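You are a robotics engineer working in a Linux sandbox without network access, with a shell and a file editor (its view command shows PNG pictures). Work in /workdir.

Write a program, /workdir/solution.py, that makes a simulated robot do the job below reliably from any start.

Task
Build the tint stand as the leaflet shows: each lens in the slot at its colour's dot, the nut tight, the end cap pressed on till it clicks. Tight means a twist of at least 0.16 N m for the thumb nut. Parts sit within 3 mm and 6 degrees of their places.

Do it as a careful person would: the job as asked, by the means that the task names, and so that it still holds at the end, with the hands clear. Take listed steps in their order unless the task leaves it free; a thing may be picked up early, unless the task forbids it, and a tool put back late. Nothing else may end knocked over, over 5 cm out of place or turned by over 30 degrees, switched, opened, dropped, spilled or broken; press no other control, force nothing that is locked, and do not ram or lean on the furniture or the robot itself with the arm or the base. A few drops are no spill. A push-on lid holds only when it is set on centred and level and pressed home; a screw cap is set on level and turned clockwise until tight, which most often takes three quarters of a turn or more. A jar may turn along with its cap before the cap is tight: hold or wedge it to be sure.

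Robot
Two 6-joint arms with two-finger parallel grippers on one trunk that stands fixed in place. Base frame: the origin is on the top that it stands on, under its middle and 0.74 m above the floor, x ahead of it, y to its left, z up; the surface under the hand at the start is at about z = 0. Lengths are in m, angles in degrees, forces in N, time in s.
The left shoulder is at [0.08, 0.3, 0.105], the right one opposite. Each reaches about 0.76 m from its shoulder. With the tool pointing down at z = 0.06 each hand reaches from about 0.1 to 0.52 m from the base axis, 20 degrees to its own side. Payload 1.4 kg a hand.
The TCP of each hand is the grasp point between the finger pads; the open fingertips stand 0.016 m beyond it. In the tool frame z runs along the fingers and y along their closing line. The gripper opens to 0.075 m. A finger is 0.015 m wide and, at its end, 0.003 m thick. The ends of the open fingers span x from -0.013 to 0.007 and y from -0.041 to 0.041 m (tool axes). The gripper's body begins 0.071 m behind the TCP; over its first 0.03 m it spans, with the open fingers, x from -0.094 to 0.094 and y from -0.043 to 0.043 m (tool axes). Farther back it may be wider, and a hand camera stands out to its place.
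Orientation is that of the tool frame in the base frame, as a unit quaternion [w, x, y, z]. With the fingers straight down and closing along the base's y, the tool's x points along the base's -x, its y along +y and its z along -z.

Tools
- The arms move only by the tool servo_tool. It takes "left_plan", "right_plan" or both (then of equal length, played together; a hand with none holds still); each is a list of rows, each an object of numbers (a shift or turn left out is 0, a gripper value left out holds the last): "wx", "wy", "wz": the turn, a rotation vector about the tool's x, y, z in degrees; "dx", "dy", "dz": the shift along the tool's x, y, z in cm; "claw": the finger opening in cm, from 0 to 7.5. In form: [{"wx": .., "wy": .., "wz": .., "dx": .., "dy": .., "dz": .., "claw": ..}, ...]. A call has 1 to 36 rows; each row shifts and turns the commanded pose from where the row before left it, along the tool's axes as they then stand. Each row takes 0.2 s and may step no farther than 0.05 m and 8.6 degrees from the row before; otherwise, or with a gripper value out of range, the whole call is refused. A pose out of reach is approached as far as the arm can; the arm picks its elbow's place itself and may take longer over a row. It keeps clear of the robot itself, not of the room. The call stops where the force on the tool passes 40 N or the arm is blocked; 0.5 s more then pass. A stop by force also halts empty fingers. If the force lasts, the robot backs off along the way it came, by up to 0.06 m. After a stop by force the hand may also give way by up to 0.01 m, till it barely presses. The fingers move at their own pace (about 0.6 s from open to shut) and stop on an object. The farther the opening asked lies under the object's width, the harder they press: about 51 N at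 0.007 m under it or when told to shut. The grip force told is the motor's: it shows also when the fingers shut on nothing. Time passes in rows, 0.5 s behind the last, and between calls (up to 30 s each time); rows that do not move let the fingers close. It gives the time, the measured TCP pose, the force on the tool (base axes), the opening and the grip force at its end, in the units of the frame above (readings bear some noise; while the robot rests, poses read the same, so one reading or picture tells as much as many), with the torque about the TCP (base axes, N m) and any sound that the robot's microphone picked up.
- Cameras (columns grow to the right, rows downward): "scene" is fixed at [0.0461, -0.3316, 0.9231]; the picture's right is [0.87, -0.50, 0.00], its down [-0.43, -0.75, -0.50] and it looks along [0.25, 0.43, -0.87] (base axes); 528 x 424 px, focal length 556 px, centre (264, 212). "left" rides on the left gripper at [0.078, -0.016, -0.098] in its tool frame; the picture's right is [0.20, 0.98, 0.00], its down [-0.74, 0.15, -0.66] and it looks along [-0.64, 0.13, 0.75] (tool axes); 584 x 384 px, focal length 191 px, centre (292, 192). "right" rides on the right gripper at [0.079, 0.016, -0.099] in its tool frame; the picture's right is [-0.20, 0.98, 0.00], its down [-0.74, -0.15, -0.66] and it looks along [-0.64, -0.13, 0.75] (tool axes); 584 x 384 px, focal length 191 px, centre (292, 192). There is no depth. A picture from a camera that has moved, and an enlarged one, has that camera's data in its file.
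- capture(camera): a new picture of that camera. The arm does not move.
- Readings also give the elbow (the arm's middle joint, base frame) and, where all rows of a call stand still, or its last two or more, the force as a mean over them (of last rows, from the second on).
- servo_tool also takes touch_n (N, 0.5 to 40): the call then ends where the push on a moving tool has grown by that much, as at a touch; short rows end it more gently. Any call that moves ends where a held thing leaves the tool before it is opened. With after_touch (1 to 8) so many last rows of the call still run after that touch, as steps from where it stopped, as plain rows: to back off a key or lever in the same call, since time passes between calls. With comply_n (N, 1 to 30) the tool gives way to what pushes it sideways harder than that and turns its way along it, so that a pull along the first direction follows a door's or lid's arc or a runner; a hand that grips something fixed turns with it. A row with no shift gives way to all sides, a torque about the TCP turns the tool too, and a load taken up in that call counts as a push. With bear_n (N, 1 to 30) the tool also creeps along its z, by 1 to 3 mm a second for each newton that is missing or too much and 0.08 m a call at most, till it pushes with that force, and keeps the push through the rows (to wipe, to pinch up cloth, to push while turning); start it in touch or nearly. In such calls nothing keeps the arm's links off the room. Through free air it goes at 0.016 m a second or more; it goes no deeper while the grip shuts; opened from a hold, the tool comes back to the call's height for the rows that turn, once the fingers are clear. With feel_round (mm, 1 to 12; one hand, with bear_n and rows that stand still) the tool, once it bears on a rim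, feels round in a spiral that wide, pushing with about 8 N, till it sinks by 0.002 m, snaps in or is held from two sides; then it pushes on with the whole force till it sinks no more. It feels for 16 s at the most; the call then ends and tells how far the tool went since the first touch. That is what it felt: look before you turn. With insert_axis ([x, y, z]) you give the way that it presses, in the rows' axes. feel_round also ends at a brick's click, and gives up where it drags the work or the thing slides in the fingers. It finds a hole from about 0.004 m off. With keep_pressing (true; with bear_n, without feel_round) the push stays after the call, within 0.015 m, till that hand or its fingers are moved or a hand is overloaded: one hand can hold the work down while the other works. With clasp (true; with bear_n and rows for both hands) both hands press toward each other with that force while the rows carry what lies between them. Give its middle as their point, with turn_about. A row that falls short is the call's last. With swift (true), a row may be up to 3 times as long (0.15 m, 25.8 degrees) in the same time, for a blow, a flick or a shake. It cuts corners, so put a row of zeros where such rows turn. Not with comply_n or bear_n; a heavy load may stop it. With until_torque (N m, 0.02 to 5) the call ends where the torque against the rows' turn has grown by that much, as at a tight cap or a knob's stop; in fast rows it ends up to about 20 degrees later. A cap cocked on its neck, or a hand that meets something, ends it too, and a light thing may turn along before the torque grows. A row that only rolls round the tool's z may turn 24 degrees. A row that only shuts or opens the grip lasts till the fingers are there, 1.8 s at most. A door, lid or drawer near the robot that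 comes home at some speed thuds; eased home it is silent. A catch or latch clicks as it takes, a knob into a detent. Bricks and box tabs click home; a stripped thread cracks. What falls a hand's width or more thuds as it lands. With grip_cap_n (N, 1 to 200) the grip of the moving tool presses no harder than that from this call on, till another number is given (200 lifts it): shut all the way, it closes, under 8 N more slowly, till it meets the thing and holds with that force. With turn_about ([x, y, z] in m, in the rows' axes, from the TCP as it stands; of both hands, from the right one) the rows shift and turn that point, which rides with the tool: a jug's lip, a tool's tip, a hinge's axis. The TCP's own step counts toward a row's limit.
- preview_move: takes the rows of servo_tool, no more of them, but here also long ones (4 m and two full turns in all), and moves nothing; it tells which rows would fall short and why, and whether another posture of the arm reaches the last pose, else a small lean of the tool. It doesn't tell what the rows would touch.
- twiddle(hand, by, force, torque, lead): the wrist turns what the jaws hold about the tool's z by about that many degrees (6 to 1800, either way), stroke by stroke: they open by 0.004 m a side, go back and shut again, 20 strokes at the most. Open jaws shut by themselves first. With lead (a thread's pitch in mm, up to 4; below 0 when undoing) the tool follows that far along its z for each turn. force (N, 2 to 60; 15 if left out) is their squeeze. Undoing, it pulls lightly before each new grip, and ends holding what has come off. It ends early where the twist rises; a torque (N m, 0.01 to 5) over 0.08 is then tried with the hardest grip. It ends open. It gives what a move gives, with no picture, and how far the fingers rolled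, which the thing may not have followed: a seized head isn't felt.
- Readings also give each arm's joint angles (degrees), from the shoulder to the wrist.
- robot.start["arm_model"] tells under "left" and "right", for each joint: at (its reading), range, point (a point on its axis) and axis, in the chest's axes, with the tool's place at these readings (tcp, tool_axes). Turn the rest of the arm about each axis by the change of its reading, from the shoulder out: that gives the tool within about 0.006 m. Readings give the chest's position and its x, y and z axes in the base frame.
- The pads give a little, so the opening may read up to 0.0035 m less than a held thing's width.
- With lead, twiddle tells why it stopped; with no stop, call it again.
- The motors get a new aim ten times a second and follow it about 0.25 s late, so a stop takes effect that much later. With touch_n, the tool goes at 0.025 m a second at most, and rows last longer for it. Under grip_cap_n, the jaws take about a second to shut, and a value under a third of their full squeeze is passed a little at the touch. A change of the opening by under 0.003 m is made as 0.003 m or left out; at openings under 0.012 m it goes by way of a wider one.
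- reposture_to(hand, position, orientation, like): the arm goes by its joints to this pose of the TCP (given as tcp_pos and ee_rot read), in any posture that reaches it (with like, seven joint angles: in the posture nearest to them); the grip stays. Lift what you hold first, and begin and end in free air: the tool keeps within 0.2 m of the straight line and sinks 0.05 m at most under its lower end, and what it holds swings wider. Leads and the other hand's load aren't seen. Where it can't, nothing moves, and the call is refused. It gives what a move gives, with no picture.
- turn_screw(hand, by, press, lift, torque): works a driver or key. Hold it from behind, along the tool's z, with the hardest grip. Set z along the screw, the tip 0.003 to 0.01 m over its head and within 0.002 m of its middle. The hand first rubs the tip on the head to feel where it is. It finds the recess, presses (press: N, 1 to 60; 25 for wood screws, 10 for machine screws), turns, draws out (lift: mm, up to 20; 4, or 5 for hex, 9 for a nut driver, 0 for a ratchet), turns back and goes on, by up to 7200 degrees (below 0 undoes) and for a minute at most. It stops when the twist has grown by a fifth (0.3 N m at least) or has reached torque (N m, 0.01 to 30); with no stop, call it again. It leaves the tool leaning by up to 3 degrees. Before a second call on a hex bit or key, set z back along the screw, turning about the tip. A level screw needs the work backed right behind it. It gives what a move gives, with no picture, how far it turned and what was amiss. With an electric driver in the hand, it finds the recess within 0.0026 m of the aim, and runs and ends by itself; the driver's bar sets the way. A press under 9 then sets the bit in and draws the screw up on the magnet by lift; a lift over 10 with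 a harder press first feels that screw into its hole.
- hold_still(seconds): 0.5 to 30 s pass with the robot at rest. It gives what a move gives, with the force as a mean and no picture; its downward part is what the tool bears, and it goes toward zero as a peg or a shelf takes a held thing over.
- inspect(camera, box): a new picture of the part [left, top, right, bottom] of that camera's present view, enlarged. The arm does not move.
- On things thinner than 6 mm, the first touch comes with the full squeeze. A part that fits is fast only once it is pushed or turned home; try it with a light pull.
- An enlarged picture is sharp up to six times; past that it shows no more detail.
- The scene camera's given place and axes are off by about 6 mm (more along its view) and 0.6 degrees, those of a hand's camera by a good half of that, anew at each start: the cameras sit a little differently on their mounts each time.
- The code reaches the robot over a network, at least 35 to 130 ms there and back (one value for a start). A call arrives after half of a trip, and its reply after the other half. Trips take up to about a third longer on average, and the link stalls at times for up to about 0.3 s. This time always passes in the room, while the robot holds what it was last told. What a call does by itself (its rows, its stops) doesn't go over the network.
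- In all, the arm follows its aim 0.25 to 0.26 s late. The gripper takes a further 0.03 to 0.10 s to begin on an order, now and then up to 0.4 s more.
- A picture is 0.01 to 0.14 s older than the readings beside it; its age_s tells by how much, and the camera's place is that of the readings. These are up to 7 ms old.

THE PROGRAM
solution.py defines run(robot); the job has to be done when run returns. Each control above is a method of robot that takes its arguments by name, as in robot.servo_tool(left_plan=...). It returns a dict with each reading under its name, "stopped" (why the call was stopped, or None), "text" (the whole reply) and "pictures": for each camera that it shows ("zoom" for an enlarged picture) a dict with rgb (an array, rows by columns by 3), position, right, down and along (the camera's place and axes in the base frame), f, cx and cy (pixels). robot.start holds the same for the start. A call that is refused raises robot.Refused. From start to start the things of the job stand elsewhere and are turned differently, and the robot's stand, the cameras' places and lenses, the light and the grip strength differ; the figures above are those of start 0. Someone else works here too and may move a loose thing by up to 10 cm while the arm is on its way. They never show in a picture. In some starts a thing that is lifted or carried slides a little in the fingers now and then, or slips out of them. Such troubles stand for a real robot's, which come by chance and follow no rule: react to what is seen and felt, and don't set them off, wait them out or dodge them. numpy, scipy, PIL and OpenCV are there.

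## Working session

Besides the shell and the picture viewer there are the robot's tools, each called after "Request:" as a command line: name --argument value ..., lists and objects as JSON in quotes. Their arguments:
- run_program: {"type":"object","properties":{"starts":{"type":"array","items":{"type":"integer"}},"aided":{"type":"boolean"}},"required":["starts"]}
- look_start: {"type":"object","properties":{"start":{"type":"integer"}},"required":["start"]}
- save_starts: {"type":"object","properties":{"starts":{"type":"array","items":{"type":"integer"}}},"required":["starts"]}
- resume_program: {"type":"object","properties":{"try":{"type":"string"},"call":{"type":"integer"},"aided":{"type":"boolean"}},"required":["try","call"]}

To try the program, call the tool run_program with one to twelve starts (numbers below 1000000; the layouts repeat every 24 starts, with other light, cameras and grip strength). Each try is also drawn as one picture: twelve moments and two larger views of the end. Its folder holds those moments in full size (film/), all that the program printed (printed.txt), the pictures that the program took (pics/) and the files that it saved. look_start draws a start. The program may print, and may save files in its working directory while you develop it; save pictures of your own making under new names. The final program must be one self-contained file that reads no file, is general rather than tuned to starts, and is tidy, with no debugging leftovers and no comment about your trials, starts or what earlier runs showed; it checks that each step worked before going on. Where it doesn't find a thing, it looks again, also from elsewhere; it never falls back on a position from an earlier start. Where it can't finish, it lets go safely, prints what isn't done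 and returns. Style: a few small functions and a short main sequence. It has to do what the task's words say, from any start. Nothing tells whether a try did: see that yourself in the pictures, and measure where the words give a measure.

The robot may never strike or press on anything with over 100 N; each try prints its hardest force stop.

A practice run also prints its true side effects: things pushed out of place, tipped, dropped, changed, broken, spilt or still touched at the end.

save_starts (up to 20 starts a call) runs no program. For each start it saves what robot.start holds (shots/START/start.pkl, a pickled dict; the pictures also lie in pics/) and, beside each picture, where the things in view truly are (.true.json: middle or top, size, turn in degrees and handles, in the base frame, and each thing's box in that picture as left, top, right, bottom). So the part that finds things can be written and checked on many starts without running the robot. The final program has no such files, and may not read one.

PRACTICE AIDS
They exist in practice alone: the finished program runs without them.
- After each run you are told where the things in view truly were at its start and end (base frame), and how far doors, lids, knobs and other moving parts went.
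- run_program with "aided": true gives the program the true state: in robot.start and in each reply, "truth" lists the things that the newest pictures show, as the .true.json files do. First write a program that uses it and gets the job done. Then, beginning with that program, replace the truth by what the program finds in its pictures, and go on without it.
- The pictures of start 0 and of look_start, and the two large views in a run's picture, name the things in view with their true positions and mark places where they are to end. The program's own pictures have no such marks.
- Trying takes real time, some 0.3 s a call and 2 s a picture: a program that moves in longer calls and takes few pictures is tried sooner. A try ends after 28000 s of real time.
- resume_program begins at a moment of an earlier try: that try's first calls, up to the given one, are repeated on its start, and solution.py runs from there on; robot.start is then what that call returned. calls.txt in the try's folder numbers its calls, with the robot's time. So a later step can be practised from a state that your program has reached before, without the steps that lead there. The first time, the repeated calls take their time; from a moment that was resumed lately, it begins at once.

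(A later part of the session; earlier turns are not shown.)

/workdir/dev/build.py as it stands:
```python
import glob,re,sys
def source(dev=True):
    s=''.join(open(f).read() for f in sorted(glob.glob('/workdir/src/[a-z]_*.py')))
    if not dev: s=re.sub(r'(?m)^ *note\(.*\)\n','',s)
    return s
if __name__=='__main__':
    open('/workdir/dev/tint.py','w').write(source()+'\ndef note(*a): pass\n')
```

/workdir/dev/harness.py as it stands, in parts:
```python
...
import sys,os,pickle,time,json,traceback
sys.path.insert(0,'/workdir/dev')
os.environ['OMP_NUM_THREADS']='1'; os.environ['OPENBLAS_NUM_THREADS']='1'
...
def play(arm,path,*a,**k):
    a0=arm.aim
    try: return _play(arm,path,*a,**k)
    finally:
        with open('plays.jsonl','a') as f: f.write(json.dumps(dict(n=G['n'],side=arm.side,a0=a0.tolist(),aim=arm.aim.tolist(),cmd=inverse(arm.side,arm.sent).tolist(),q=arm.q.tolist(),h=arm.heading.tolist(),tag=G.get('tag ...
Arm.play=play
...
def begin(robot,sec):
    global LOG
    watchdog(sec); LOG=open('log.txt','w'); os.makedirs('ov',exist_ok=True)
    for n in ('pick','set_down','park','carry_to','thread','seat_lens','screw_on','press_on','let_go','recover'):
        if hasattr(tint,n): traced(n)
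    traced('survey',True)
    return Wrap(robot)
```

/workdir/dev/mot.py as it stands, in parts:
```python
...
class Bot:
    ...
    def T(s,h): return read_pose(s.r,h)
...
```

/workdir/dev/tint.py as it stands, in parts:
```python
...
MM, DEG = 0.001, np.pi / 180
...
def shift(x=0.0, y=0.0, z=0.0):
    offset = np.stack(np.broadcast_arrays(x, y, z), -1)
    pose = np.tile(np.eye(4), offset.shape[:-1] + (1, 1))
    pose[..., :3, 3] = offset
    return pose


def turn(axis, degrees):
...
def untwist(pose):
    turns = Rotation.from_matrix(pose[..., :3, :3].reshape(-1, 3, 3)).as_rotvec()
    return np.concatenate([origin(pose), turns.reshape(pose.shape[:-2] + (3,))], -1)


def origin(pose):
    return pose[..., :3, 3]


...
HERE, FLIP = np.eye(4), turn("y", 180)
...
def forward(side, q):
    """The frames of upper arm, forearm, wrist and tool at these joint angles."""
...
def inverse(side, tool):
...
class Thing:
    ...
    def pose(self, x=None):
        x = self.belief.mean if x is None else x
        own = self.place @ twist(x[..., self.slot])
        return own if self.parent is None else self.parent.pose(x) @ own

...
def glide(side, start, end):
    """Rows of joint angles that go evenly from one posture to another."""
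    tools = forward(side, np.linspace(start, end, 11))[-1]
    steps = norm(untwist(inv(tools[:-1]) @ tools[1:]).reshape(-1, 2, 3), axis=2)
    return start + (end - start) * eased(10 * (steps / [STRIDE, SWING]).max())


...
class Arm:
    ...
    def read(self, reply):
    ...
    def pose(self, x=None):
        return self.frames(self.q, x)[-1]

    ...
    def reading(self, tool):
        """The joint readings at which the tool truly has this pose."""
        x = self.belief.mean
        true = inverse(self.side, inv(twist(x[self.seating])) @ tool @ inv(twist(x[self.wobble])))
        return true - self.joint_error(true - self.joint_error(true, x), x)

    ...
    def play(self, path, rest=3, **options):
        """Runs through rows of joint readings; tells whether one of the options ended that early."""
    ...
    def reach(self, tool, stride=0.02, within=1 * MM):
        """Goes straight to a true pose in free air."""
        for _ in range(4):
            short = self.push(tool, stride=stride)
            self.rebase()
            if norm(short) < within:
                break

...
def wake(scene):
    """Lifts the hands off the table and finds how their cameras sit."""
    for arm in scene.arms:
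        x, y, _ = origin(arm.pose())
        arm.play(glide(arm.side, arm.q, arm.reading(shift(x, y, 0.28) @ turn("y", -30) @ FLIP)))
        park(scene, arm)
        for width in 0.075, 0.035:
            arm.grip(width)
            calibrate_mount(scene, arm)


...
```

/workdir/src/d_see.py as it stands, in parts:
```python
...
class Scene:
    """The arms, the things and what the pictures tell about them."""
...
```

```bash
cd /workdir && cat runs/037_start8/log.txt; cat runs/037_start8/calls.txt | cut -c1-600; cat runs/037_start8/plays.jsonl
cat > /tmp/st.py <<'E'
import json,numpy as np
np.set_printoptions(precision=2,suppress=True,linewidth=200)
for s in (9,0):
    L=[json.loads(l) for l in open(f'/workdir/runs/037_start{s}/plays.jsonl')]
    for side in (1,-1):
        J=[l for l in L if l['side']==side and l['tag'] in 'jt' ] if 0 else [l for l in L if l['side']==side and l['tag'] in ('j','t')]
        print('start',s,'side',side)
        for j in range(6):
            rows=[]
            prev=None
            for l in J:
                if l['tag']=='j' and prev is not None:
                    rows.append((l['aim'][j]-l['a0'][j], l['q'][j]-prev['q'][j], l['cmd'][j]-l['q'][j], l['cmd'][j]-prev['cmd'][j]))
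                prev=l
            r=np.array(rows)
            out=[]
            for m in (.1,.2,.4,1.5):
                k=abs(abs(r[:,0])-m)<.01
                e=(r[k,1]-r[k,0])*np.sign(r[k,0])
                out.append('%.1f: %+.2f±%.2f'%(m,e.mean(),e.std()))
            print(' J%d'%(j+1),' | '.join(out))
E
python3 /tmp/st.py
```

```text
[1 2s] stop time: 1.6
left_tcp_pos: [0.2157, 0.519, 0.2088]
left_ee_rot: [0.134, -0.011, 0.991, -0.003]
left_wrist_force: [-0.8, -1.3, -3.2]
left_ft_torque: [0.07, 0.01, 0.07]
left_grip_width: 0.0749
left_finger_force: 0.1
left_joint angles: [-55.1, 0.1, 0.0, 84.0, 87.2, 77.3, -52.8]
left_elbow: [0.0722, 0.317, 0.3689]
left hand out of reach, approached as far as the arm can: row 5 (row 5: joint 4 at its end (1 is at the shoulder); short by 0.029 m and 5.0 degrees)
right_tcp_pos: [0.3989, -0.2964, 0.1307]
right_ee_rot: [0.003, 0.003, 1.0, 0.004]
right_wrist_force: [0.5, 0.7, -0.3]
right_ft_torque: [0.02, 0.01, -0.03]
right_grip_width: 0.0749
right_finger_force: 0.0
right_joint angles: [0.3, 24.9, 0.0, 72.8, 82.1, 89.5, 0.7]
right_elbow: [0.191, -0.2989, 0.345]
left joints allow a turn about the tool's z of: [60.0, -40.0]
chest position: [0.0, 0.0, 0.1049]
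chest axes: [[1.0, 0.0, 0.0], [0.0, 1.0, 0.0], [0.0, 0.0, 1.0]]
1 1.6 s servo_tool
{"n": 1, "side": 1, "a0": [47.12091805632991, 3.883524581566685, 98.6400386329193, 77.87358537139119, 0.25592336954885336, -46.547078057876924], "aim": [55.0742542829392, 0.007511314939044669, 84.09999799384836, 87.0715483233266, -12.678965517154507, -52.82044135013399], "cmd": [55.074254282939194, 0.007511314939038308, 84.09999799384838, 87.07154832332658, -12.678965517154506, -52.82044135013399], "q": [55.0742542829392, 0.007511314939044669, 84.09999799384836, 87.0715483233266, -12.678965517154507, -52.82044135013399], "h": [0.0, 0.0, 0.0, 0.0, 0.0, 0.0], "tag": null, "F": [-0.8, -1.3, -3.2]}
start 9 side 1
 J1 0.1: +0.00±0.12 | 0.2: +0.02±0.19 | 0.4: -0.02±0.11 | 1.5: +0.02±0.07
 J2 0.1: -0.03±0.15 | 0.2: -0.01±0.16 | 0.4: -0.19±0.06 | 1.5: -0.04±0.30
 J3 0.1: +0.07±0.35 | 0.2: +0.04±0.25 | 0.4: +0.20±0.29 | 1.5: -0.05±0.35
 J4 0.1: -0.08±0.11 | 0.2: -0.12±0.15 | 0.4: -0.13±0.18 | 1.5: -0.40±0.43
 J5 0.1: -0.03±0.06 | 0.2: -0.02±0.13 | 0.4: +0.06±0.22 | 1.5: -0.23±0.28
 J6 0.1: +0.08±0.24 | 0.2: -0.08±0.11 | 0.4: -0.20±0.08 | 1.5: -0.27±0.26
start 9 side -1
 J1 0.1: -0.04±0.09 | 0.2: +0.07±0.09 | 0.4: -0.01±0.11 | 1.5: -0.02±0.17
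 J2 0.1: -0.09±0.11 | 0.2: +0.12±0.18 | 0.4: +0.01±0.24 | 1.5: +0.03±0.22
 J3 0.1: +0.03±0.33 | 0.2: +0.20±0.34 | 0.4: -0.04±0.43 | 1.5: +0.04±0.39
 J4 0.1: -0.01±0.27 | 0.2: -0.05±0.25 | 0.4: +0.04±0.38 | 1.5: -0.25±0.35
 J5 0.1: +0.02±0.15 | 0.2: -0.09±0.05 | 0.4: -0.05±0.29 | 1.5: -0.34±0.24
 J6 0.1: -0.02±0.11 | 0.2: -0.12±0.16 | 0.4: -0.11±0.23 | 1.5: -0.18±0.18
start 0 side 1
 J1 0.1: +0.08±0.14 | 0.2: -0.01±0.08 | 0.4: -0.02±0.15 | 1.5: -0.02±0.16
 J2 0.1: -0.03±0.25 | 0.2: -0.02±0.18 | 0.4: -0.19±0.07 | 1.5: -0.11±0.18
 J3 0.1: +0.36±0.14 | 0.2: -0.09±0.31 | 0.4: +0.15±0.31 | 1.5: +0.02±0.40
 J4 0.1: -0.22±0.13 | 0.2: -0.25±0.20 | 0.4: -0.00±0.21 | 1.5: -0.54±0.17
 J5 0.1: +0.05±0.16 | 0.2: -0.13±0.17 | 0.4: -0.09±0.20 | 1.5: -0.30±0.37
 J6 0.1: +0.00±0.12 | 0.2: -0.06±0.14 | 0.4: -0.20±0.19 | 1.5: -0.20±0.28
start 0 side -1
 J1 0.1: +0.01±0.12 | 0.2: +0.07±0.16 | 0.4: +0.05±0.09 | 1.5: -0.00±0.15
 J2 0.1: +0.01±0.22 | 0.2: +0.04±0.12 | 0.4: +0.04±0.16 | 1.5: -0.14±0.13
 J3 0.1: +0.17±0.22 | 0.2: +0.16±0.32 | 0.4: +0.22±0.14 | 1.5: +0.10±0.24
 J4 0.1: +0.03±0.25 | 0.2: -0.15±0.13 | 0.4: -0.03±0.14 | 1.5: -0.29±0.30
 J5 0.1: +0.07±0.21 | 0.2: +0.00±0.10 | 0.4: +0.05±0.21 | 1.5: -0.26±0.21
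 J6 0.1: -0.02±0.13 | 0.2: +0.14±0.20 | 0.4: -0.17±0.17 | 1.5: -0.10±0.03
```

```bash
cd /workdir && cat > /tmp/st.py <<'E'
import json,numpy as np
np.set_printoptions(precision=2,suppress=True,linewidth=200,sign='+',floatmode='fixed')
for s in (9,):
    L=[json.loads(l) for l in open(f'/workdir/runs/037_start{s}/plays.jsonl')]
    for side in (1,-1):
        J=[l for l in L if l['side']==side and l['tag'] in ('j','t')]
        prev=None
        for l in J[:22]:
            if prev: print(l['tag'],'dcmd',np.array(l['cmd'])-prev['cmd'],'dq',np.array(l['q'])-prev['q'],'lag',np.array(l['cmd'])-l['q'])
            prev=l
        print()
E
python3 /tmp/st.py
```

```text
j dcmd [-1.50 +1.50 +0.25 +0.80 -2.10 -0.90] dq [-1.63 +1.89 -0.28 +0.03 -1.01 +0.02] lag [-0.04 -0.30 +0.56 +0.10 -0.62 -0.49]
j dcmd [-0.10 +0.10 -1.65 -2.10 +2.10 +1.10] dq [-0.03 +0.04 -1.31 -1.21 +1.01 +0.18] lag [-0.11 -0.25 +0.22 -0.79 +0.47 +0.43]
j dcmd [+0.15 -0.44 -1.50 +0.40 -0.80 -0.90] dq [+0.19 -0.28 -1.32 -0.06 -0.15 -0.07] lag [-0.15 -0.41 +0.04 -0.33 -0.17 -0.40]
j dcmd [+0.15 -0.20 +0.50 -0.50 -0.10 +2.20] dq [+0.03 -0.27 +0.28 -0.24 -0.04 +1.28] lag [-0.03 -0.34 +0.26 -0.59 -0.23 +0.52]
j dcmd [+1.50 +0.44 -0.70 +0.40 -0.20 +1.50] dq [+1.49 +0.34 -0.88 +0.17 -0.09 +1.38] lag [-0.02 -0.23 +0.44 -0.36 -0.34 +0.64]
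j dcmd [-0.30 +1.50 -0.20 -0.70 -1.50 +1.50] dq [-0.41 +1.21 -0.02 -0.54 -1.08 +1.76] lag [+0.08 +0.05 +0.25 -0.52 -0.75 +0.38]
j dcmd [-0.20 -0.22 +0.50 +1.00 +2.10 -2.20] dq [-0.05 +0.03 +0.30 +0.20 +1.06 -0.90] lag [-0.07 -0.20 +0.45 +0.27 +0.29 -0.92]
j dcmd [-0.40 +0.52 +0.40 -1.00 -2.10 +2.20] dq [-0.28 +0.28 +0.71 -0.24 -1.48 +0.87] lag [-0.19 +0.04 +0.14 -0.49 -0.33 +0.42]
j dcmd [-1.50 -1.74 +1.50 +0.40 -0.40 +1.50] dq [-1.57 -1.28 +1.23 -0.06 -0.35 +1.43] lag [-0.11 -0.42 +0.41 -0.02 -0.38 +0.49]
j dcmd [-0.40 -1.50 -1.80 -1.80 -0.20 +0.20] dq [-0.51 -1.73 -1.24 -1.41 -0.32 +0.13] lag [-0.01 -0.18 -0.15 -0.41 -0.26 +0.56]
t dcmd [ -1.42  -2.88  +6.33  -2.42 +18.66 +25.17] dq [ -1.47  -2.86  +6.11  -2.33 +18.10 +25.17] lag [+0.04 -0.20 +0.07 -0.51 +0.30 +0.56]
j dcmd [+0.30 -0.40 +0.20 -1.50 +1.50 +0.20] dq [+0.28 -0.18 -0.20 -1.08 +1.57 +0.28] lag [+0.07 -0.42 +0.47 -0.93 +0.23 +0.48]
j dcmd [-1.60 -1.50 +1.50 +0.40 +0.10 +0.20] dq [-1.56 -1.49 +1.58 -0.13 +0.16 +0.29] lag [+0.03 -0.43 +0.39 -0.40 +0.17 +0.39]
j dcmd [-1.50 +0.22 +0.20 -0.70 +0.20 +1.50] dq [-1.47 -0.07 +0.26 -0.30 +0.25 +1.07] lag [-0.00 -0.14 +0.33 -0.80 +0.12 +0.82]
j dcmd [+0.30 +0.22 -0.70 +2.10 -2.10 +0.10] dq [+0.12 -0.04 +0.00 +0.29 -1.37 +0.60] lag [+0.18 +0.12 -0.37 +1.01 -0.61 +0.32]
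j dcmd [+0.20 +0.10 -0.10 -0.80 +2.10 +0.20] dq [+0.45 +0.37 -0.58 +0.06 +1.07 +0.04] lag [-0.08 -0.16 +0.11 +0.15 +0.43 +0.48]
j dcmd [-0.50 +0.10 +0.70 -0.20 +0.40 -0.90] dq [-0.56 +0.02 +0.89 +0.12 +0.50 -0.09] lag [-0.02 -0.08 -0.08 -0.17 +0.33 -0.33]
j dcmd [+0.15 -0.64 -0.70 +1.00 +0.10 -0.20] dq [+0.27 -0.16 -0.88 +0.40 +0.02 +0.02] lag [-0.14 -0.56 +0.10 +0.42 +0.41 -0.55]
j dcmd [+0.25 +0.44 -1.50 +0.40 -2.10 +0.45] dq [-0.11 -0.08 -0.99 +0.17 -0.81 +0.05] lag [+0.21 -0.05 -0.41 +0.65 -0.88 -0.16]
j dcmd [+0.20 +0.10 -1.50 -0.80 -1.50 -1.85] dq [+0.35 +0.20 -1.92 -0.06 -1.71 -1.36] lag [+0.06 -0.14 +0.02 -0.09 -0.68 -0.65]
j dcmd [-0.15 +0.20 +0.50 -0.40 -0.40 -0.20] dq [+0.04 -0.06 +0.61 -0.15 -0.86 -0.26] lag [-0.13 +0.12 -0.10 -0.33 -0.22 -0.59]

j dcmd [+0.20 +1.50 +0.50 -0.10 +2.10 -0.20] dq [+0.25 +1.07 +0.91 -0.55 +0.76 -0.23] lag [+0.11 +0.22 -0.02 -0.34 +0.60 -0.49]
j dcmd [-0.15 +0.40 -0.25 -1.50 -1.00 +1.10] dq [-0.09 +0.45 +0.02 -1.52 -0.10 +0.30] lag [+0.05 +0.17 -0.29 -0.31 -0.30 +0.31]
j dcmd [-0.15 -0.44 +0.35 +0.80 -1.50 -0.90] dq [-0.10 -0.05 +0.10 +0.06 -1.30 +0.04] lag [-0.01 -0.21 -0.05 +0.42 -0.49 -0.62]
j dcmd [+0.15 -0.20 -0.70 -2.10 -0.40 +1.10] dq [+0.14 -0.45 -0.73 -1.19 -0.59 +0.00] lag [+0.00 +0.04 -0.02 -0.49 -0.30 +0.47]
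j dcmd [-0.25 +0.44 -0.20 +2.10 -1.50 +0.20] dq [-0.32 +0.31 +0.05 +0.91 -1.08 +0.38] lag [+0.08 +0.17 -0.26 +0.70 -0.73 +0.30]
j dcmd [+0.50 -1.74 +0.25 +0.40 -1.50 +0.40] dq [+0.37 -1.37 +0.00 +0.74 -1.52 +0.06] lag [+0.20 -0.20 -0.02 +0.36 -0.70 +0.63]
j dcmd [+0.20 -0.40 +0.55 -0.40 -0.10 +1.50] dq [+0.30 -0.33 +0.23 +0.00 -0.32 +1.39] lag [+0.11 -0.27 +0.30 -0.04 -0.48 +0.74]
j dcmd [+0.40 -0.40 +1.50 +0.50 +0.80 -0.45] dq [+0.40 -0.72 +2.17 -0.13 +0.02 +0.04] lag [+0.11 +0.05 -0.37 +0.59 +0.30 +0.25]
j dcmd [-0.50 -0.40 -0.50 -0.80 +1.50 -1.85] dq [-0.36 -0.27 -0.62 +0.00 +1.43 -1.08] lag [-0.03 -0.08 -0.25 -0.21 +0.37 -0.52]
j dcmd [-0.40 +1.74 -0.20 +2.10 -2.10 +0.45] dq [-0.51 +1.56 -0.48 +1.55 -0.92 +0.07] lag [+0.07 +0.10 +0.03 +0.34 -0.81 -0.14]
t dcmd [ -3.87  -3.23  +2.31  -5.93 +18.65 +29.47] dq [ -3.68  -3.08  +2.44  -5.13 +17.21 +28.61] lag [-0.12 -0.05 -0.10 -0.46 +0.64 +0.72]
j dcmd [-1.50 -0.40 +0.10 -0.20 -1.00 -0.90] dq [-1.83 -0.53 +0.41 -0.48 +0.08 +0.06] lag [+0.21 +0.08 -0.41 -0.18 -0.44 -0.24]
j dcmd [+0.50 -0.40 +0.10 -0.40 +0.80 +0.45] dq [+0.58 +0.09 -0.49 +0.13 +0.10 -0.02] lag [+0.13 -0.40 +0.18 -0.71 +0.26 +0.23]
j dcmd [-0.30 -0.20 +0.10 +0.40 -0.80 -0.45] dq [-0.28 -0.50 +0.41 -0.31 -0.15 -0.05] lag [+0.10 -0.10 -0.13 +0.00 -0.39 -0.16]
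j dcmd [-1.50 -1.50 -0.25 -0.50 -0.40 -0.10] dq [-1.27 -1.72 -0.07 -0.17 -0.62 -0.08] lag [-0.12 +0.11 -0.31 -0.33 -0.16 -0.18]
j dcmd [+0.50 +1.74 +1.65 -1.50 -1.50 -0.20] dq [+0.17 +1.99 +0.99 -1.52 -1.05 +0.02] lag [+0.21 -0.13 +0.35 -0.31 -0.61 -0.40]
j dcmd [+0.20 -1.74 -0.50 -0.20 -0.40 -0.10] dq [+0.43 -1.65 -0.28 -0.05 -0.76 -0.11] lag [-0.02 -0.22 +0.14 -0.46 -0.25 -0.39]
j dcmd [+0.10 +0.22 -1.50 +0.80 +2.10 -0.10] dq [-0.13 +0.16 -1.64 +0.00 +1.44 +0.04] lag [+0.21 -0.16 +0.28 +0.33 +0.41 -0.53]
j dcmd [+0.40 +1.62 +1.80 +1.50 -0.80 -1.50] dq [+0.33 +1.54 +1.58 +1.49 -0.07 -1.55] lag [+0.28 -0.08 +0.50 +0.35 -0.32 -0.48]
j dcmd [-1.60 +0.10 +0.20 +0.10 +0.40 -1.50] dq [-1.25 -0.02 +0.86 +0.01 -0.14 -1.43] lag [-0.07 +0.04 -0.16 +0.44 +0.22 -0.55]
j dcmd [-1.50 +1.50 +0.20 +0.10 -0.70 -0.10] dq [-1.58 +1.52 +0.10 +0.14 -0.19 -0.18] lag [+0.01 +0.02 -0.05 +0.41 -0.29 -0.47]
```

```bash
cd /workdir && cat > /tmp/st.py <<'E'
import json,sys,numpy as np
sys.path.insert(0,'/workdir/dev')
from tint import *
from scipy.optimize import least_squares
np.set_printoptions(precision=2,suppress=True,linewidth=200,sign='+',floatmode='fixed')
S=[]
for s in (9,0):
    L=[json.loads(l) for l in open(f'/workdir/runs/037_start{s}/plays.jsonl')]
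    for side in (1,-1):
        S.append([l for l in L if l['side']==side and l['tag'] in ('j','t')][:33])
def res(p,SS=S,full=False):
    w=p[:6]; out=[]
    for J in SS:
        side=J[0]['side']
        cmd=np.array([l['cmd'] for l in J]); q=np.array([l['q'] for l in J])
        y=cmd[0]-w*np.sign(np.array(J[0]['aim'])-J[0]['a0']); Y=[y]
        for c in cmd[1:]:
            y=np.clip(y,c-w,c+w); Y.append(y)
        Y=np.array(Y); e=q-Y
        for k in range(0,33,11): e[k:k+11]-=e[k:k+11].mean(0)
        if full:
            out.append(np.c_[e,untwist(inv(forward(side,q)[-1])@forward(side,q-e)[-1])*np.repeat([1000,1/DEG],3)])
        else: out.append(e)
    return np.vstack(out) if full else np.vstack(out).ravel()
r=least_squares(res,[.05,.12,.15,.4,.4,.4],diff_step=.05); print(r.x)
e=res(r.x,full=True); print(e.std(0)); print(np.corrcoef(e.T))
for J in S:
    r=least_squares(res,[.05,.12,.15,.4,.4,.4],diff_step=.05,args=([J],)); print(r.x, res(r.x,[J],True).std(0))
E
python3 /tmp/st.py
```

```text
[+0.03 +0.14 +0.03 +0.51 +0.45 +0.50]
[+0.10 +0.14 +0.22 +0.20 +0.16 +0.14 +0.72 +0.50 +0.58 +0.14 +0.16 +0.15]
[[+1.00 -0.19 +0.15 +0.02 -0.65 -0.30 -0.15 -0.49 +0.05 -0.40 -0.04 +0.38]
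 [-0.19 +1.00 -0.79 +0.56 +0.18 +0.10 +0.29 +0.11 -0.18 +0.10 -0.39 +0.00]
 [+0.15 -0.79 +1.00 -0.67 -0.18 -0.10 -0.50 -0.08 -0.44 -0.13 +0.08 -0.01]
 [+0.02 +0.56 -0.67 +1.00 +0.07 +0.02 -0.26 +0.00 +0.41 +0.03 -0.62 +0.07]
 [-0.65 +0.18 -0.18 +0.07 +1.00 +0.28 +0.10 -0.15 +0.02 +0.84 -0.05 -0.16]
 [-0.30 +0.10 -0.10 +0.02 +0.28 +1.00 +0.09 +0.22 +0.01 +0.25 +0.00 +0.73]
 [-0.15 +0.29 -0.50 -0.26 +0.10 +0.09 +1.00 +0.03 +0.17 +0.12 +0.68 -0.05]
 [-0.49 +0.11 -0.08 +0.00 -0.15 +0.22 +0.03 +1.00 -0.01 -0.45 +0.07 -0.03]
 [+0.05 -0.18 -0.44 +0.41 +0.02 +0.01 +0.17 -0.01 +1.00 +0.04 +0.27 +0.03]
 [-0.40 +0.10 -0.13 +0.03 +0.84 +0.25 +0.12 -0.45 +0.04 +1.00 -0.02 -0.16]
 [-0.04 -0.39 +0.08 -0.62 -0.05 +0.00 +0.68 +0.07 +0.27 -0.02 +1.00 -0.07]
 [+0.38 +0.00 -0.01 +0.07 -0.16 +0.73 -0.05 -0.03 +0.03 -0.16 -0.07 +1.00]]
[+0.01 +0.17 +0.10 +0.77 +0.46 +0.55] [+0.09 +0.14 +0.20 +0.14 +0.16 +0.13 +0.76 +0.49 +0.53 +0.13 +0.18 +0.13]
[+0.06 +0.08 -0.02 +0.45 +0.47 +0.52] [+0.08 +0.14 +0.25 +0.19 +0.14 +0.14 +0.71 +0.49 +0.57 +0.11 +0.16 +0.14]
[+0.01 +0.15 +0.06 +0.63 +0.48 +0.57] [+0.11 +0.13 +0.24 +0.23 +0.18 +0.13 +0.57 +0.47 +0.51 +0.16 +0.15 +0.13]
[+0.04 +0.14 -0.05 +0.48 +0.37 +0.44] [+0.12 +0.13 +0.17 +0.16 +0.16 +0.13 +0.76 +0.53 +0.55 +0.15 +0.16 +0.14]
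```

```bash
cd /workdir && python3 - <<'E'
import re
p='src/g_handle.py'; s=open(p).read()
s=s.replace('''        x, y, _ = origin(arm.pose())
        arm.play(glide(arm.side, arm.q, arm.reading(shift(x, y, 0.28) @ turn("y", -30) @ FLIP)))
''','''        x, y, _ = origin(arm.pose())
        lifted = shift(x, y, 0.28) @ turn("z", arm.q[0]) @ turn("y", -30) @ turn("z", arm.q[5]) @ FLIP
        arm.play(glide(arm.side, arm.q, arm.reading(lifted)))
''')
open(p,'w').write(s)
p='dev/harness.py'; s=open(p).read()
s=s.replace("F=arm.reply[arm.name+'_wrist_force'])","F=arm.reply[arm.name+'_wrist_force'],ja=arm.reply[arm.name+'_joint angles'],el=arm.reply[arm.name+'_elbow'],pos=arm.reply[arm.name+'_tcp_pos'],rot=arm.reply[arm.name+'_ee_rot'])")
open(p,'w').write(s)
E
python3 dev/build.py; python3 - <<'E'
import sys; sys.path.insert(0,'/workdir/dev')
from tint import *
q=np.array([47.12,3.88,98.64,77.87,.26,-46.55]); T=forward(1,q)[-1]; print(T.round(3))
x,y,_=origin(T)
L=shift(x,y,.28)@turn('z',q[0])@turn('y',-30)@turn('z',q[5])@FLIP; print(inverse(1,L))
E
python3 - <<'E'
import pickle
s=pickle.load(open('/workdir/shots/0/start.pkl','rb')); print([k for k in s]); print(s['left_tcp_pos'],s['left_ee_rot'],s['left_joint angles'])
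E
```

```text
[[-1.    -0.01  -0.008  0.212]
 [-0.01   1.    -0.002  0.511]
 [ 0.008 -0.002 -1.     0.134]
 [ 0.     0.     0.     1.   ]]
[ 47.33461453 -14.06736522  83.54940538  80.51813388  -0.10730708
 -46.73586185]
['stopped', 'text', 'time', 'left_tcp_pos', 'left_ee_rot', 'left_wrist_force', 'left_ft_torque', 'left_grip_width', 'left_finger_force', 'left_joint angles', 'left_elbow', 'right_tcp_pos', 'right_ee_rot', 'right_wrist_force', 'right_ft_torque', 'right_grip_width', 'right_finger_force', 'right_joint angles', 'right_elbow', 'chest position', 'chest axes', 'pictures', 'arm_model']
[0.3997, 0.2965, 0.1205] [0.004, -0.005, 1.0, -0.004] [0.2, 24.6, 0.0, 75.5, 79.4, 89.5, 0.8]
```

Request:
run_program --starts '[8,9]'

```text
start 8: the program ran to its end; ended at 180 s after 80 calls; force stops 0; side effects: none; picture: runs/038_start8/film.png
truly, at the start (base frame, m): spindle base middle [0.317, 0.211, 0.1], turned -124.0 degrees; foot collar middle [0.444, 0.258, 0.007], turned -138.0 degrees; sample lens middle [0.528, -0.069, 0.031], turned -77.0 degrees; sample lens middle [0.335, 0.481, 0.031], turned -115.0 degrees; sample lens middle [0.467, -0.023, 0.031], turned -77.0 degrees; sample lens middle [0.402, 0.513, 0.031], turned -115.0 degrees; sample lens middle [0.501, 0.044, 0.031], turned -77.0 degrees; sample lens middle [0.383, 0.586, 0.031], turned -115.0 degrees; sample lens middle [0.481, -0.08, 0.031], turned -77.0 degrees; sample lens middle [0.427, 0.566, 0.031], turned -115.0 degrees; large tier middle [0.159, 0.534, 0.015], turned 165.0 degrees; sample lens middle [0.454, 0.033, 0.031], turned -77.0 degrees; sample lens middle [0.359, 0.533, 0.031], turned -115.0 degrees; sample lens middle [0.378, 0.461, 0.031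], turned -115.0 degrees; sample lens middle [0.514, -0.012, 0.031], turned -77.0 degrees; small tier middle [0.255, -0.008, 0.015], turned 79.0 degrees
truly, at the end (base frame, m): spindle base middle [0.317, 0.211, 0.1], turned -124.0 degrees; foot collar middle [0.444, 0.258, 0.007], turned -138.0 degrees; sample lens middle [0.528, -0.069, 0.031], turned -77.0 degrees; sample lens middle [0.335, 0.481, 0.031], turned -115.0 degrees; sample lens middle [0.467, -0.023, 0.031], turned -77.0 degrees; sample lens middle [0.402, 0.513, 0.031], turned -115.0 degrees; sample lens middle [0.501, 0.044, 0.031], turned -77.0 degrees; sample lens middle [0.383, 0.586, 0.031], turned -115.0 degrees; sample lens middle [0.481, -0.08, 0.031], turned -77.0 degrees; sample lens middle [0.427, 0.566, 0.031], turned -115.0 degrees; large tier middle [0.159, 0.534, 0.015], turned 165.0 degrees; sample lens middle [0.454, 0.033, 0.031], turned -77.0 degrees; sample lens middle [0.359, 0.533, 0.031], turned -115.0 degrees; sample lens middle [0.378, 0.461, 0.031], turned -115.0 degrees; sample lens middle [0.514, -0.012, 0.031], turned -77.0 degrees; small tier middle [0.255, -0.008, 0.015], turned 79.0 degrees

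start 9: the program ran to its end; ended at 176 s after 80 calls; force stops 0; side effects: none; picture: runs/038_start9/film.png
truly, at the start (base frame, m): spindle base middle [0.442, -0.181, 0.1], turned -167.0 degrees; foot collar middle [0.61, -0.396, 0.007], turned 126.0 degrees; sample lens middle [0.438, -0.439, 0.031], turned -89.0 degrees; sample lens middle [0.393, 0.162, 0.031], turned -90.0 degrees; sample lens middle [0.389, -0.382, 0.031], turned -89.0 degrees; sample lens middle [0.441, 0.221, 0.031], turned -90.0 degrees; sample lens middle [0.436, -0.323, 0.031], turned -89.0 degrees; sample lens middle [0.393, 0.278, 0.031], turned -90.0 degrees; sample lens middle [0.39, -0.44, 0.031], turned -89.0 degrees; sample lens middle [0.441, 0.279, 0.031], turned -90.0 degrees; large tier middle [0.252, 0.135, 0.015], turned -68.0 degrees; sample lens middle [0.388, -0.324, 0.031], turned -89.0 degrees; sample lens middle [0.393, 0.22, 0.031], turned -90.0 degrees; sample lens middle [0.441, 0.163, 0.031], turned -90.0 degrees; sample lens middle [0.437, -0.381, 0.031], turned -89.0 degrees; small tier middle [0.163, -0.091, 0.015], turned -62.0 degrees
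truly, at the end (base frame, m): spindle base middle [0.442, -0.181, 0.1], turned -167.0 degrees; foot collar middle [0.61, -0.396, 0.007], turned 126.0 degrees; sample lens middle [0.438, -0.439, 0.031], turned -89.0 degrees; sample lens middle [0.393, 0.162, 0.031], turned -90.0 degrees; sample lens middle [0.389, -0.382, 0.031], turned -89.0 degrees; sample lens middle [0.441, 0.221, 0.031], turned -90.0 degrees; sample lens middle [0.436, -0.323, 0.031], turned -89.0 degrees; sample lens middle [0.393, 0.278, 0.031], turned -90.0 degrees; sample lens middle [0.39, -0.44, 0.031], turned -89.0 degrees; sample lens middle [0.441, 0.279, 0.031], turned -90.0 degrees; large tier middle [0.252, 0.135, 0.015], turned -68.0 degrees; sample lens middle [0.388, -0.324, 0.031], turned -89.0 degrees; sample lens middle [0.393, 0.22, 0.031], turned -90.0 degrees; sample lens middle [0.441, 0.163, 0.031], turned -90.0 degrees; sample lens middle [0.437, -0.381, 0.031], turned -89.0 degrees; small tier middle [0.163, -0.091, 0.015], turned -62.0 degrees
```

```bash
cd /workdir && cat > /tmp/st2.py <<'E'
import json,sys,numpy as np
sys.path.insert(0,'/workdir/dev')
from tint import *
from scipy.optimize import least_squares
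np.set_printoptions(precision=2,suppress=True,linewidth=200,sign='+',floatmode='fixed')
S=[]
for s in (9,8):
    L=[json.loads(l) for l in open(f'/workdir/runs/038_start{s}/plays.jsonl')]
    for side in (1,-1):
        S.append([l for l in L if l['side']==side and l['tag'] in ('j','t')][:33])
for J in S:
    q=np.array([l['q'] for l in J]); ja=np.array([l['ja'] for l in J])
    for l in J:
        a=l['ja']; l['qj']=[-a[0]*l['side'],a[1],a[3],a[4],a[5]-90,a[6]]
    print(q[[0,12,25]],ja[[0,12,25]],sep='\n')
E
python3 /tmp/st2.py
```

```text
[[-50.96  +3.07 +74.80 +76.03 -15.39 -31.17]
 [-54.76  +0.12 +78.30 +69.39  +1.58  +0.16]
 [-60.19  +6.03 +72.79 +77.85 +15.86 +36.59]]
[[ +51.00   +3.00   +0.00  +74.90  +76.00  +74.60  -31.20]
 [ +54.70   +0.20   +0.00  +78.20  +69.40  +91.60   +0.10]
 [ +60.20   +6.00   +0.00  +72.80  +77.90 +105.90  +36.60]]
[[+58.50  +3.20 +74.44 +75.96 -14.32 -29.90]
 [+53.20  +0.31 +78.40 +70.79  -0.56  -0.23]
 [+52.95  +5.51 +72.42 +77.36 +17.44 +36.39]]
[[ +58.60   +3.20   +0.00  +74.40  +76.00 +104.40  +29.90]
 [ +53.20   +0.30   +0.00  +78.30  +70.80  +90.50   +0.30]
 [ +52.90   +5.50   +0.00  +72.40  +77.40  +72.50  -36.40]]
[[-51.18  +2.73 +75.01 +75.83 -15.35 -30.83]
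 [-54.52  +0.49 +78.11 +69.40  +0.83  +0.03]
 [-59.93  +5.70 +73.20 +77.46 +15.71 +36.44]]
[[ +51.10   +2.70   +0.00  +75.00  +75.80  +74.50  -31.00]
 [ +54.50   +0.50   +0.00  +78.10  +69.40  +90.80   +0.00]
 [ +59.90   +5.70   +0.00  +73.20  +77.50 +105.70  +36.40]]
[[+58.77  +3.45 +74.72 +75.54 -14.85 -30.54]
 [+53.49  -0.02 +78.45 +70.54  -0.90  -0.22]
 [+53.23  +6.05 +71.83 +77.30 +17.00 +36.35]]
[[ +58.80   +3.50   +0.00  +74.60  +75.60 +104.90  +30.50]
 [ +53.40   +0.00   +0.00  +78.40  +70.60  +90.80   +0.20]
 [ +53.20   +6.10   +0.00  +71.70  +77.40  +72.90  -36.40]]
```

```bash
cd /workdir && cat >> /tmp/st2.py <<'E'
print('----')
X=[];Y=[];D=[]
for J in S:
    side=J[0]['side']
    for l in J:
        a=l['ja']; l['qj']=[-a[0]*side,a[1],a[3],a[4],(a[5]-90)*side,a[6]*side]
    cmd=np.array([l['cmd'] for l in J]); q=np.array([l['q'] for l in J]); qj=np.array([l['qj'] for l in J])
    print('q-qj',(q-qj).mean(0),(q-qj).std(0))
    for name,qq in (('q',q),('qj',qj)):
        def res(w):
            y=cmd[0]-w*np.sign(np.array(J[0]['aim'])-J[0]['a0']); Y=[y]
            for c in cmd[1:]:
                y=np.clip(y,c-w,c+w); Y.append(y)
            e=qq-np.array(Y)
            for k in range(0,33,11): e[k:k+11]-=e[k:k+11].mean(0)
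            return e
        r=least_squares(lambda w:res(w).ravel(),[.05,.12,.15,.4,.4,.4],diff_step=.05); e=res(r.x)
        print(name,r.x,e.std(0),'lag1 autocorr',np.array([np.corrcoef(e[1:,j],e[:-1,j])[0,1] for j in range(6)]))
    lag=cmd-qj
    for k in range(0,33,11): lag[k:k+11]-=lag[k:k+11].mean(0)
    Y.append(lag); D.append(np.r_[np.zeros((1,6)),np.diff(cmd,axis=0)])
Y=np.vstack(Y); D=np.clip(np.vstack(D),-1.5,1.5)
print(np.corrcoef(Y.T))
A=np.c_[np.sign(D),D]; c=np.linalg.lstsq(A,Y,rcond=None)[0]; print(c.T); print((Y-A@c).std(0))
E
python3 /tmp/st2.py | sed -n '/----/,$p'
```

```text
----
q-qj [-0.01 +0.01 +0.03 -0.01 +0.00 +0.00] [+0.04 +0.06 +0.09 +0.09 +0.06 +0.05]
q [+0.02 +0.19 +0.14 +0.65 +0.47 +0.53] [+0.12 +0.15 +0.24 +0.18 +0.18 +0.14] lag1 autocorr [-0.03 +0.07 -0.13 -0.04 +0.08 +0.23]
qj [-0.00 +0.18 +0.13 +0.66 +0.48 +0.52] [+0.12 +0.15 +0.22 +0.17 +0.17 +0.11] lag1 autocorr [+0.02 +0.21 -0.03 +0.08 -0.02 +0.34]
q-qj [+0.00 +0.01 +0.01 -0.00 +0.00 +0.01] [+0.05 +0.06 +0.08 +0.07 +0.07 +0.06]
q [+0.09 +0.06 -0.05 +0.50 +0.59 +0.52] [+0.11 +0.13 +0.21 +0.16 +0.17 +0.11] lag1 autocorr [-0.43 +0.15 +0.24 +0.18 -0.30 -0.13]
qj [+0.10 +0.07 -0.06 +0.49 +0.57 +0.52] [+0.10 +0.13 +0.20 +0.16 +0.15 +0.11] lag1 autocorr [-0.37 +0.31 +0.26 +0.11 -0.12 +0.09]
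q-qj [+0.00 +0.01 +0.01 -0.02 -0.00 +0.00] [+0.05 +0.07 +0.08 +0.08 +0.07 +0.07]
q [+0.02 +0.17 +0.06 +0.62 +0.58 +0.50] [+0.10 +0.12 +0.21 +0.18 +0.14 +0.12] lag1 autocorr [-0.18 -0.27 -0.09 -0.06 +0.09 +0.06]
qj [+0.03 +0.19 +0.05 +0.57 +0.57 +0.51] [+0.10 +0.11 +0.20 +0.19 +0.14 +0.14] lag1 autocorr [-0.08 -0.20 +0.11 +0.08 +0.04 +0.27]
q-qj [-0.00 +0.01 +0.01 -0.01 +0.01 +0.01] [+0.05 +0.06 +0.08 +0.08 +0.07 +0.06]
q [+0.04 +0.14 +0.02 +0.43 +0.41 +0.49] [+0.11 +0.14 +0.23 +0.18 +0.15 +0.11] lag1 autocorr [-0.13 -0.24 +0.09 +0.03 -0.12 -0.14]
qj [+0.04 +0.13 +0.03 +0.45 +0.44 +0.46] [+0.10 +0.14 +0.23 +0.15 +0.13 +0.11] lag1 autocorr [-0.04 -0.27 -0.01 +0.01 -0.25 -0.21]
[[+1.00 +0.03 -0.14 +0.12 -0.29 +0.02]
 [+0.03 +1.00 -0.67 +0.28 +0.02 +0.07]
 [-0.14 -0.67 +1.00 -0.33 +0.01 +0.01]
 [+0.12 +0.28 -0.33 +1.00 -0.18 -0.01]
 [-0.29 +0.02 +0.01 -0.18 +1.00 +0.06]
 [+0.02 +0.07 +0.01 -0.01 +0.06 +1.00]]
[[+0.01 +0.01 +0.01 -0.01 +0.02 -0.00 +0.05 -0.03 +0.01 +0.03 -0.03 +0.02]
 [-0.02 +0.11 -0.02 -0.03 +0.00 -0.01 +0.00 +0.04 +0.04 +0.03 +0.00 -0.00]
 [+0.03 -0.06 +0.01 +0.02 -0.01 +0.02 -0.05 +0.03 +0.01 -0.04 +0.01 +0.01]
 [+0.04 +0.05 -0.02 +0.21 +0.01 +0.03 -0.04 +0.02 +0.05 +0.17 -0.03 -0.05]
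 [+0.04 -0.04 -0.04 +0.03 +0.16 +0.01 -0.07 +0.05 +0.01 -0.07 +0.23 -0.04]
 [+0.09 -0.02 +0.00 +0.10 -0.04 +0.28 -0.09 +0.02 +0.06 -0.08 +0.08 +0.11]]
[+0.10 +0.14 +0.22 +0.22 +0.21 +0.20]
```

```bash
cd /workdir && cat > solution.py <<'E'
import sys; sys.path.insert(0,'/workdir/dev')
from harness import *
def run(robot):
    robot=begin(robot,900)
    scene=Scene(robot); tint.wake(scene)
    arm=scene.arms[0]
    T=shift(.25,.03*arm.side,.1)@turn('z',-55*arm.side)@turn('y',-28)@FLIP
    arm.play(glide(arm.side,arm.aim,arm.reading(shift(z=.12)@T))); arm.reach(T)
    T0=forward(arm.side,arm.q)[-1]
    def go(tag,rows,**k):
        r=robot.servo_tool(left_plan=rows,**k); arm.read(r)
        print(tag,(untwist(inv(T0)@forward(arm.side,arm.q)[-1])*np.repeat([1000,1/DEG],3)).round(2),r['time'],file=open('t.txt','a'))
    Z={'dz':0}
    for k in range(4): go('zero',[Z]*3)
    for k in range(3): go('zero1',[Z])
    for rest in (0,3):
      for k in range(6):
        go('dn%d'%rest,[{'dz':.2}]*3+[Z]*rest); go('   up',[{'dz':-.2}]*3+[Z]*rest)
    for k in range(12): go('fine',[{'dz':.03}]+[Z]*2)
    for k in range(12): go('finey',[{'dy':.03}]+[Z]*2)
    for k in range(6): go('tiny',[{'dy':.001}]+[Z]*2)
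    for k in range(5):
        go('touch',[{'dz':.2}]*3+[Z]*3,touch_n=20); go('   up',[{'dz':-.2}]*3+[Z]*3,touch_n=20)
E
```

```text
(no output)
```

Request:
run_program --starts '[9]'

```text
start 9: the program ran to its end; ended at 126 s after 88 calls; force stops 0; side effects: none; picture: runs/039_start9/film.png
truly, at the start (base frame, m): spindle base middle [0.442, -0.181, 0.1], turned -167.0 degrees; foot collar middle [0.61, -0.396, 0.007], turned 126.0 degrees; sample lens middle [0.438, -0.439, 0.031], turned -89.0 degrees; sample lens middle [0.393, 0.162, 0.031], turned -90.0 degrees; sample lens middle [0.389, -0.382, 0.031], turned -89.0 degrees; sample lens middle [0.441, 0.221, 0.031], turned -90.0 degrees; sample lens middle [0.436, -0.323, 0.031], turned -89.0 degrees; sample lens middle [0.393, 0.278, 0.031], turned -90.0 degrees; sample lens middle [0.39, -0.44, 0.031], turned -89.0 degrees; sample lens middle [0.441, 0.279, 0.031], turned -90.0 degrees; large tier middle [0.252, 0.135, 0.015], turned -68.0 degrees; sample lens middle [0.388, -0.324, 0.031], turned -89.0 degrees; sample lens middle [0.393, 0.22, 0.031], turned -90.0 degrees; sample lens middle [0.441, 0.163, 0.031], turned -90.0 degrees; sample lens middle [0.437, -0.381, 0.031], turned -89.0 degrees; small tier middle [0.163, -0.091, 0.015], turned -62.0 degrees
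truly, at the end (base frame, m): spindle base middle [0.442, -0.181, 0.1], turned -167.0 degrees; foot collar middle [0.61, -0.396, 0.007], turned 126.0 degrees; sample lens middle [0.438, -0.439, 0.031], turned -89.0 degrees; sample lens middle [0.393, 0.162, 0.031], turned -90.0 degrees; sample lens middle [0.389, -0.382, 0.031], turned -89.0 degrees; sample lens middle [0.441, 0.221, 0.031], turned -90.0 degrees; sample lens middle [0.436, -0.323, 0.031], turned -89.0 degrees; sample lens middle [0.393, 0.278, 0.031], turned -90.0 degrees; sample lens middle [0.39, -0.44, 0.031], turned -89.0 degrees; sample lens middle [0.441, 0.279, 0.031], turned -90.0 degrees; large tier middle [0.252, 0.135, 0.015], turned -68.0 degrees; sample lens middle [0.388, -0.324, 0.031], turned -89.0 degrees; sample lens middle [0.393, 0.22, 0.031], turned -90.0 degrees; sample lens middle [0.441, 0.163, 0.031], turned -90.0 degrees; sample lens middle [0.437, -0.381, 0.031], turned -89.0 degrees; small tier middle [0.163, -0.091, 0.015], turned -62.0 degrees
```

```bash
cd /workdir && cat runs/039_start9/t.txt
```

```text
zero [-0.17  0.02 -0.01 -0.    0.   -0.  ] 31.0
zero [-0.32  0.1  -0.16 -0.    0.   -0.  ] 32.1
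zero [-0.39  0.05 -0.11 -0.04 -0.13  0.06] 33.3
zero [-0.5   0.13 -0.17 -0.04 -0.13  0.06] 34.5
zero1 [-0.55  0.13 -0.26 -0.04 -0.13  0.06] 35.3
zero1 [-0.55  0.13 -0.26 -0.04 -0.13  0.06] 36.0
zero1 [-0.73  0.17 -0.03 -0.04 -0.13  0.06] 36.8
dn0 [ 1.12  0.18  3.76  0.    0.25 -0.  ] 38.0
   up [-1.12 -0.08  1.37  0.   -0.39  0.21] 39.2
dn0 [ 0.23 -0.43  3.59 -0.13  0.1   0.3 ] 40.3
   up [-0.43 -0.18  2.13 -0.02 -0.22  0.33] 41.5
dn0 [ 0.7  -0.58  3.44 -0.13  0.1   0.3 ] 42.7
   up [-1.01 -0.86  2.36 -0.02 -0.22  0.33] 43.8
dn0 [-0.32  0.38  3.81 -0.11 -0.06  0.19] 45.0
   up [-1.17 -0.25  1.75 -0.1  -0.33  0.24] 46.2
dn0 [ 0.82 -0.11  4.06 -0.13  0.1   0.3 ] 47.3
   up [-1.08 -0.83  1.82  0.03 -0.37  0.31] 48.5
dn0 [-0.46 -0.75  3.66 -0.03  0.05  0.27] 49.7
   up [-2.13 -1.08  1.4   0.02 -0.48  0.48] 50.9
dn3 [-0.24 -0.24  3.3  -0.08 -0.05  0.29] 52.6
   up [-1.41 -0.45  1.55  0.03 -0.37  0.31] 54.4
dn3 [ 0.33 -0.15  3.66 -0.03  0.05  0.27] 56.2
   up [-1.73 -0.18  1.63  0.03 -0.37  0.31] 58.0
dn3 [ 0.65 -0.01  4.16 -0.13  0.1   0.3 ] 59.8
   up [-1.6  -0.14  0.73 -0.01 -0.5   0.38] 61.6
dn3 [ 0.14 -0.8   4.12 -0.03  0.05  0.27] 63.5
   up [-2.32 -0.08  1.04 -0.06 -0.59  0.39] 65.2
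dn3 [-0.42 -0.57  4.22 -0.18  0.    0.32] 67.0
   up [-2.2  -0.11  1.67 -0.12 -0.42  0.35] 68.8
dn3 [-0.29 -0.16  3.33 -0.07 -0.07  0.34] 70.6
   up [-1.17 -0.5   1.41 -0.12 -0.42  0.35] 72.3
fine [-1.3  -0.55  1.36 -0.12 -0.42  0.35] 73.5
fine [-1.37 -0.69  1.29 -0.11 -0.45  0.4 ] 74.8
fine [-1.79 -0.35  1.31 -0.12 -0.42  0.35] 75.9
fine [-1.74 -0.43  1.28 -0.12 -0.42  0.35] 77.1
fine [-1.74 -0.43  1.28 -0.12 -0.42  0.35] 78.3
fine [-1.74 -0.43  1.28 -0.12 -0.42  0.35] 79.5
fine [-1.16 -0.69  1.63 -0.08 -0.43  0.5 ] 80.6
fine [-1.09 -0.63  1.59 -0.08 -0.43  0.5 ] 81.8
fine [-1.04 -0.63  1.68 -0.08 -0.43  0.5 ] 83.0
fine [-0.99 -0.63  1.76 -0.08 -0.43  0.5 ] 84.2
fine [-0.83 -0.31  2.48 -0.17 -0.27  0.37] 85.3
fine [-0.88 -0.22  2.51 -0.17 -0.27  0.37] 86.5
finey [-0.66  0.11  2.62 -0.12 -0.17  0.35] 87.7
finey [-0.61  0.11  2.7  -0.12 -0.17  0.35] 88.9
finey [-0.75  0.95  2.2  -0.16 -0.16  0.2 ] 90.0
finey [-0.78  1.25  2.33 -0.16 -0.16  0.2 ] 91.2
finey [-0.78  1.25  2.33 -0.16 -0.16  0.2 ] 92.4
finey [-0.92  2.    2.41 -0.16 -0.16  0.2 ] 93.5
finey [-0.92  2.    2.41 -0.16 -0.16  0.2 ] 94.8
finey [-0.91  2.5   2.4  -0.31 -0.21  0.25] 95.9
finey [-0.96  2.58  2.43 -0.31 -0.21  0.25] 97.1
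finey [-1.03  2.52  2.48 -0.31 -0.21  0.25] 98.3
finey [-0.55  2.67  2.54 -0.31 -0.21  0.25] 99.5
finey [-0.91  3.44  2.52 -0.4  -0.16  0.27] 100.6
tiny [-0.96  3.44  2.43 -0.4  -0.16  0.27] 101.8
tiny [-1.01  3.52  2.46 -0.4  -0.16  0.27] 103.0
tiny [-1.01  3.52  2.46 -0.4  -0.16  0.27] 104.1
tiny [-1.01  3.52  2.46 -0.4  -0.16  0.27] 105.3
tiny [-1.01  3.52  2.46 -0.4  -0.16  0.27] 106.5
tiny [-1.01  3.52  2.46 -0.4  -0.16  0.27] 107.7
touch [ 0.89  4.12  7.38 -0.4   0.09  0.27] 109.4
   up [-2.34  3.86  5.01 -0.39 -0.43  0.32] 111.2
touch [-0.4   3.84  6.99 -0.28  0.05  0.34] 113.0
   up [-1.38  3.91  5.48 -0.34 -0.33  0.31] 114.8
touch [ 0.09  4.23  7.4  -0.35 -0.06  0.26] 116.5
   up [-2.27  3.92  4.97 -0.44 -0.53  0.34] 118.3
touch [ 0.8   3.91  8.14 -0.37  0.11  0.37] 120.1
   up [-2.18  3.59  4.68 -0.39 -0.43  0.32] 121.9
touch [-0.53  4.23  6.37 -0.33 -0.04  0.36] 123.7
   up [-2.7   4.03  3.94 -0.44 -0.53  0.34] 125.5
```

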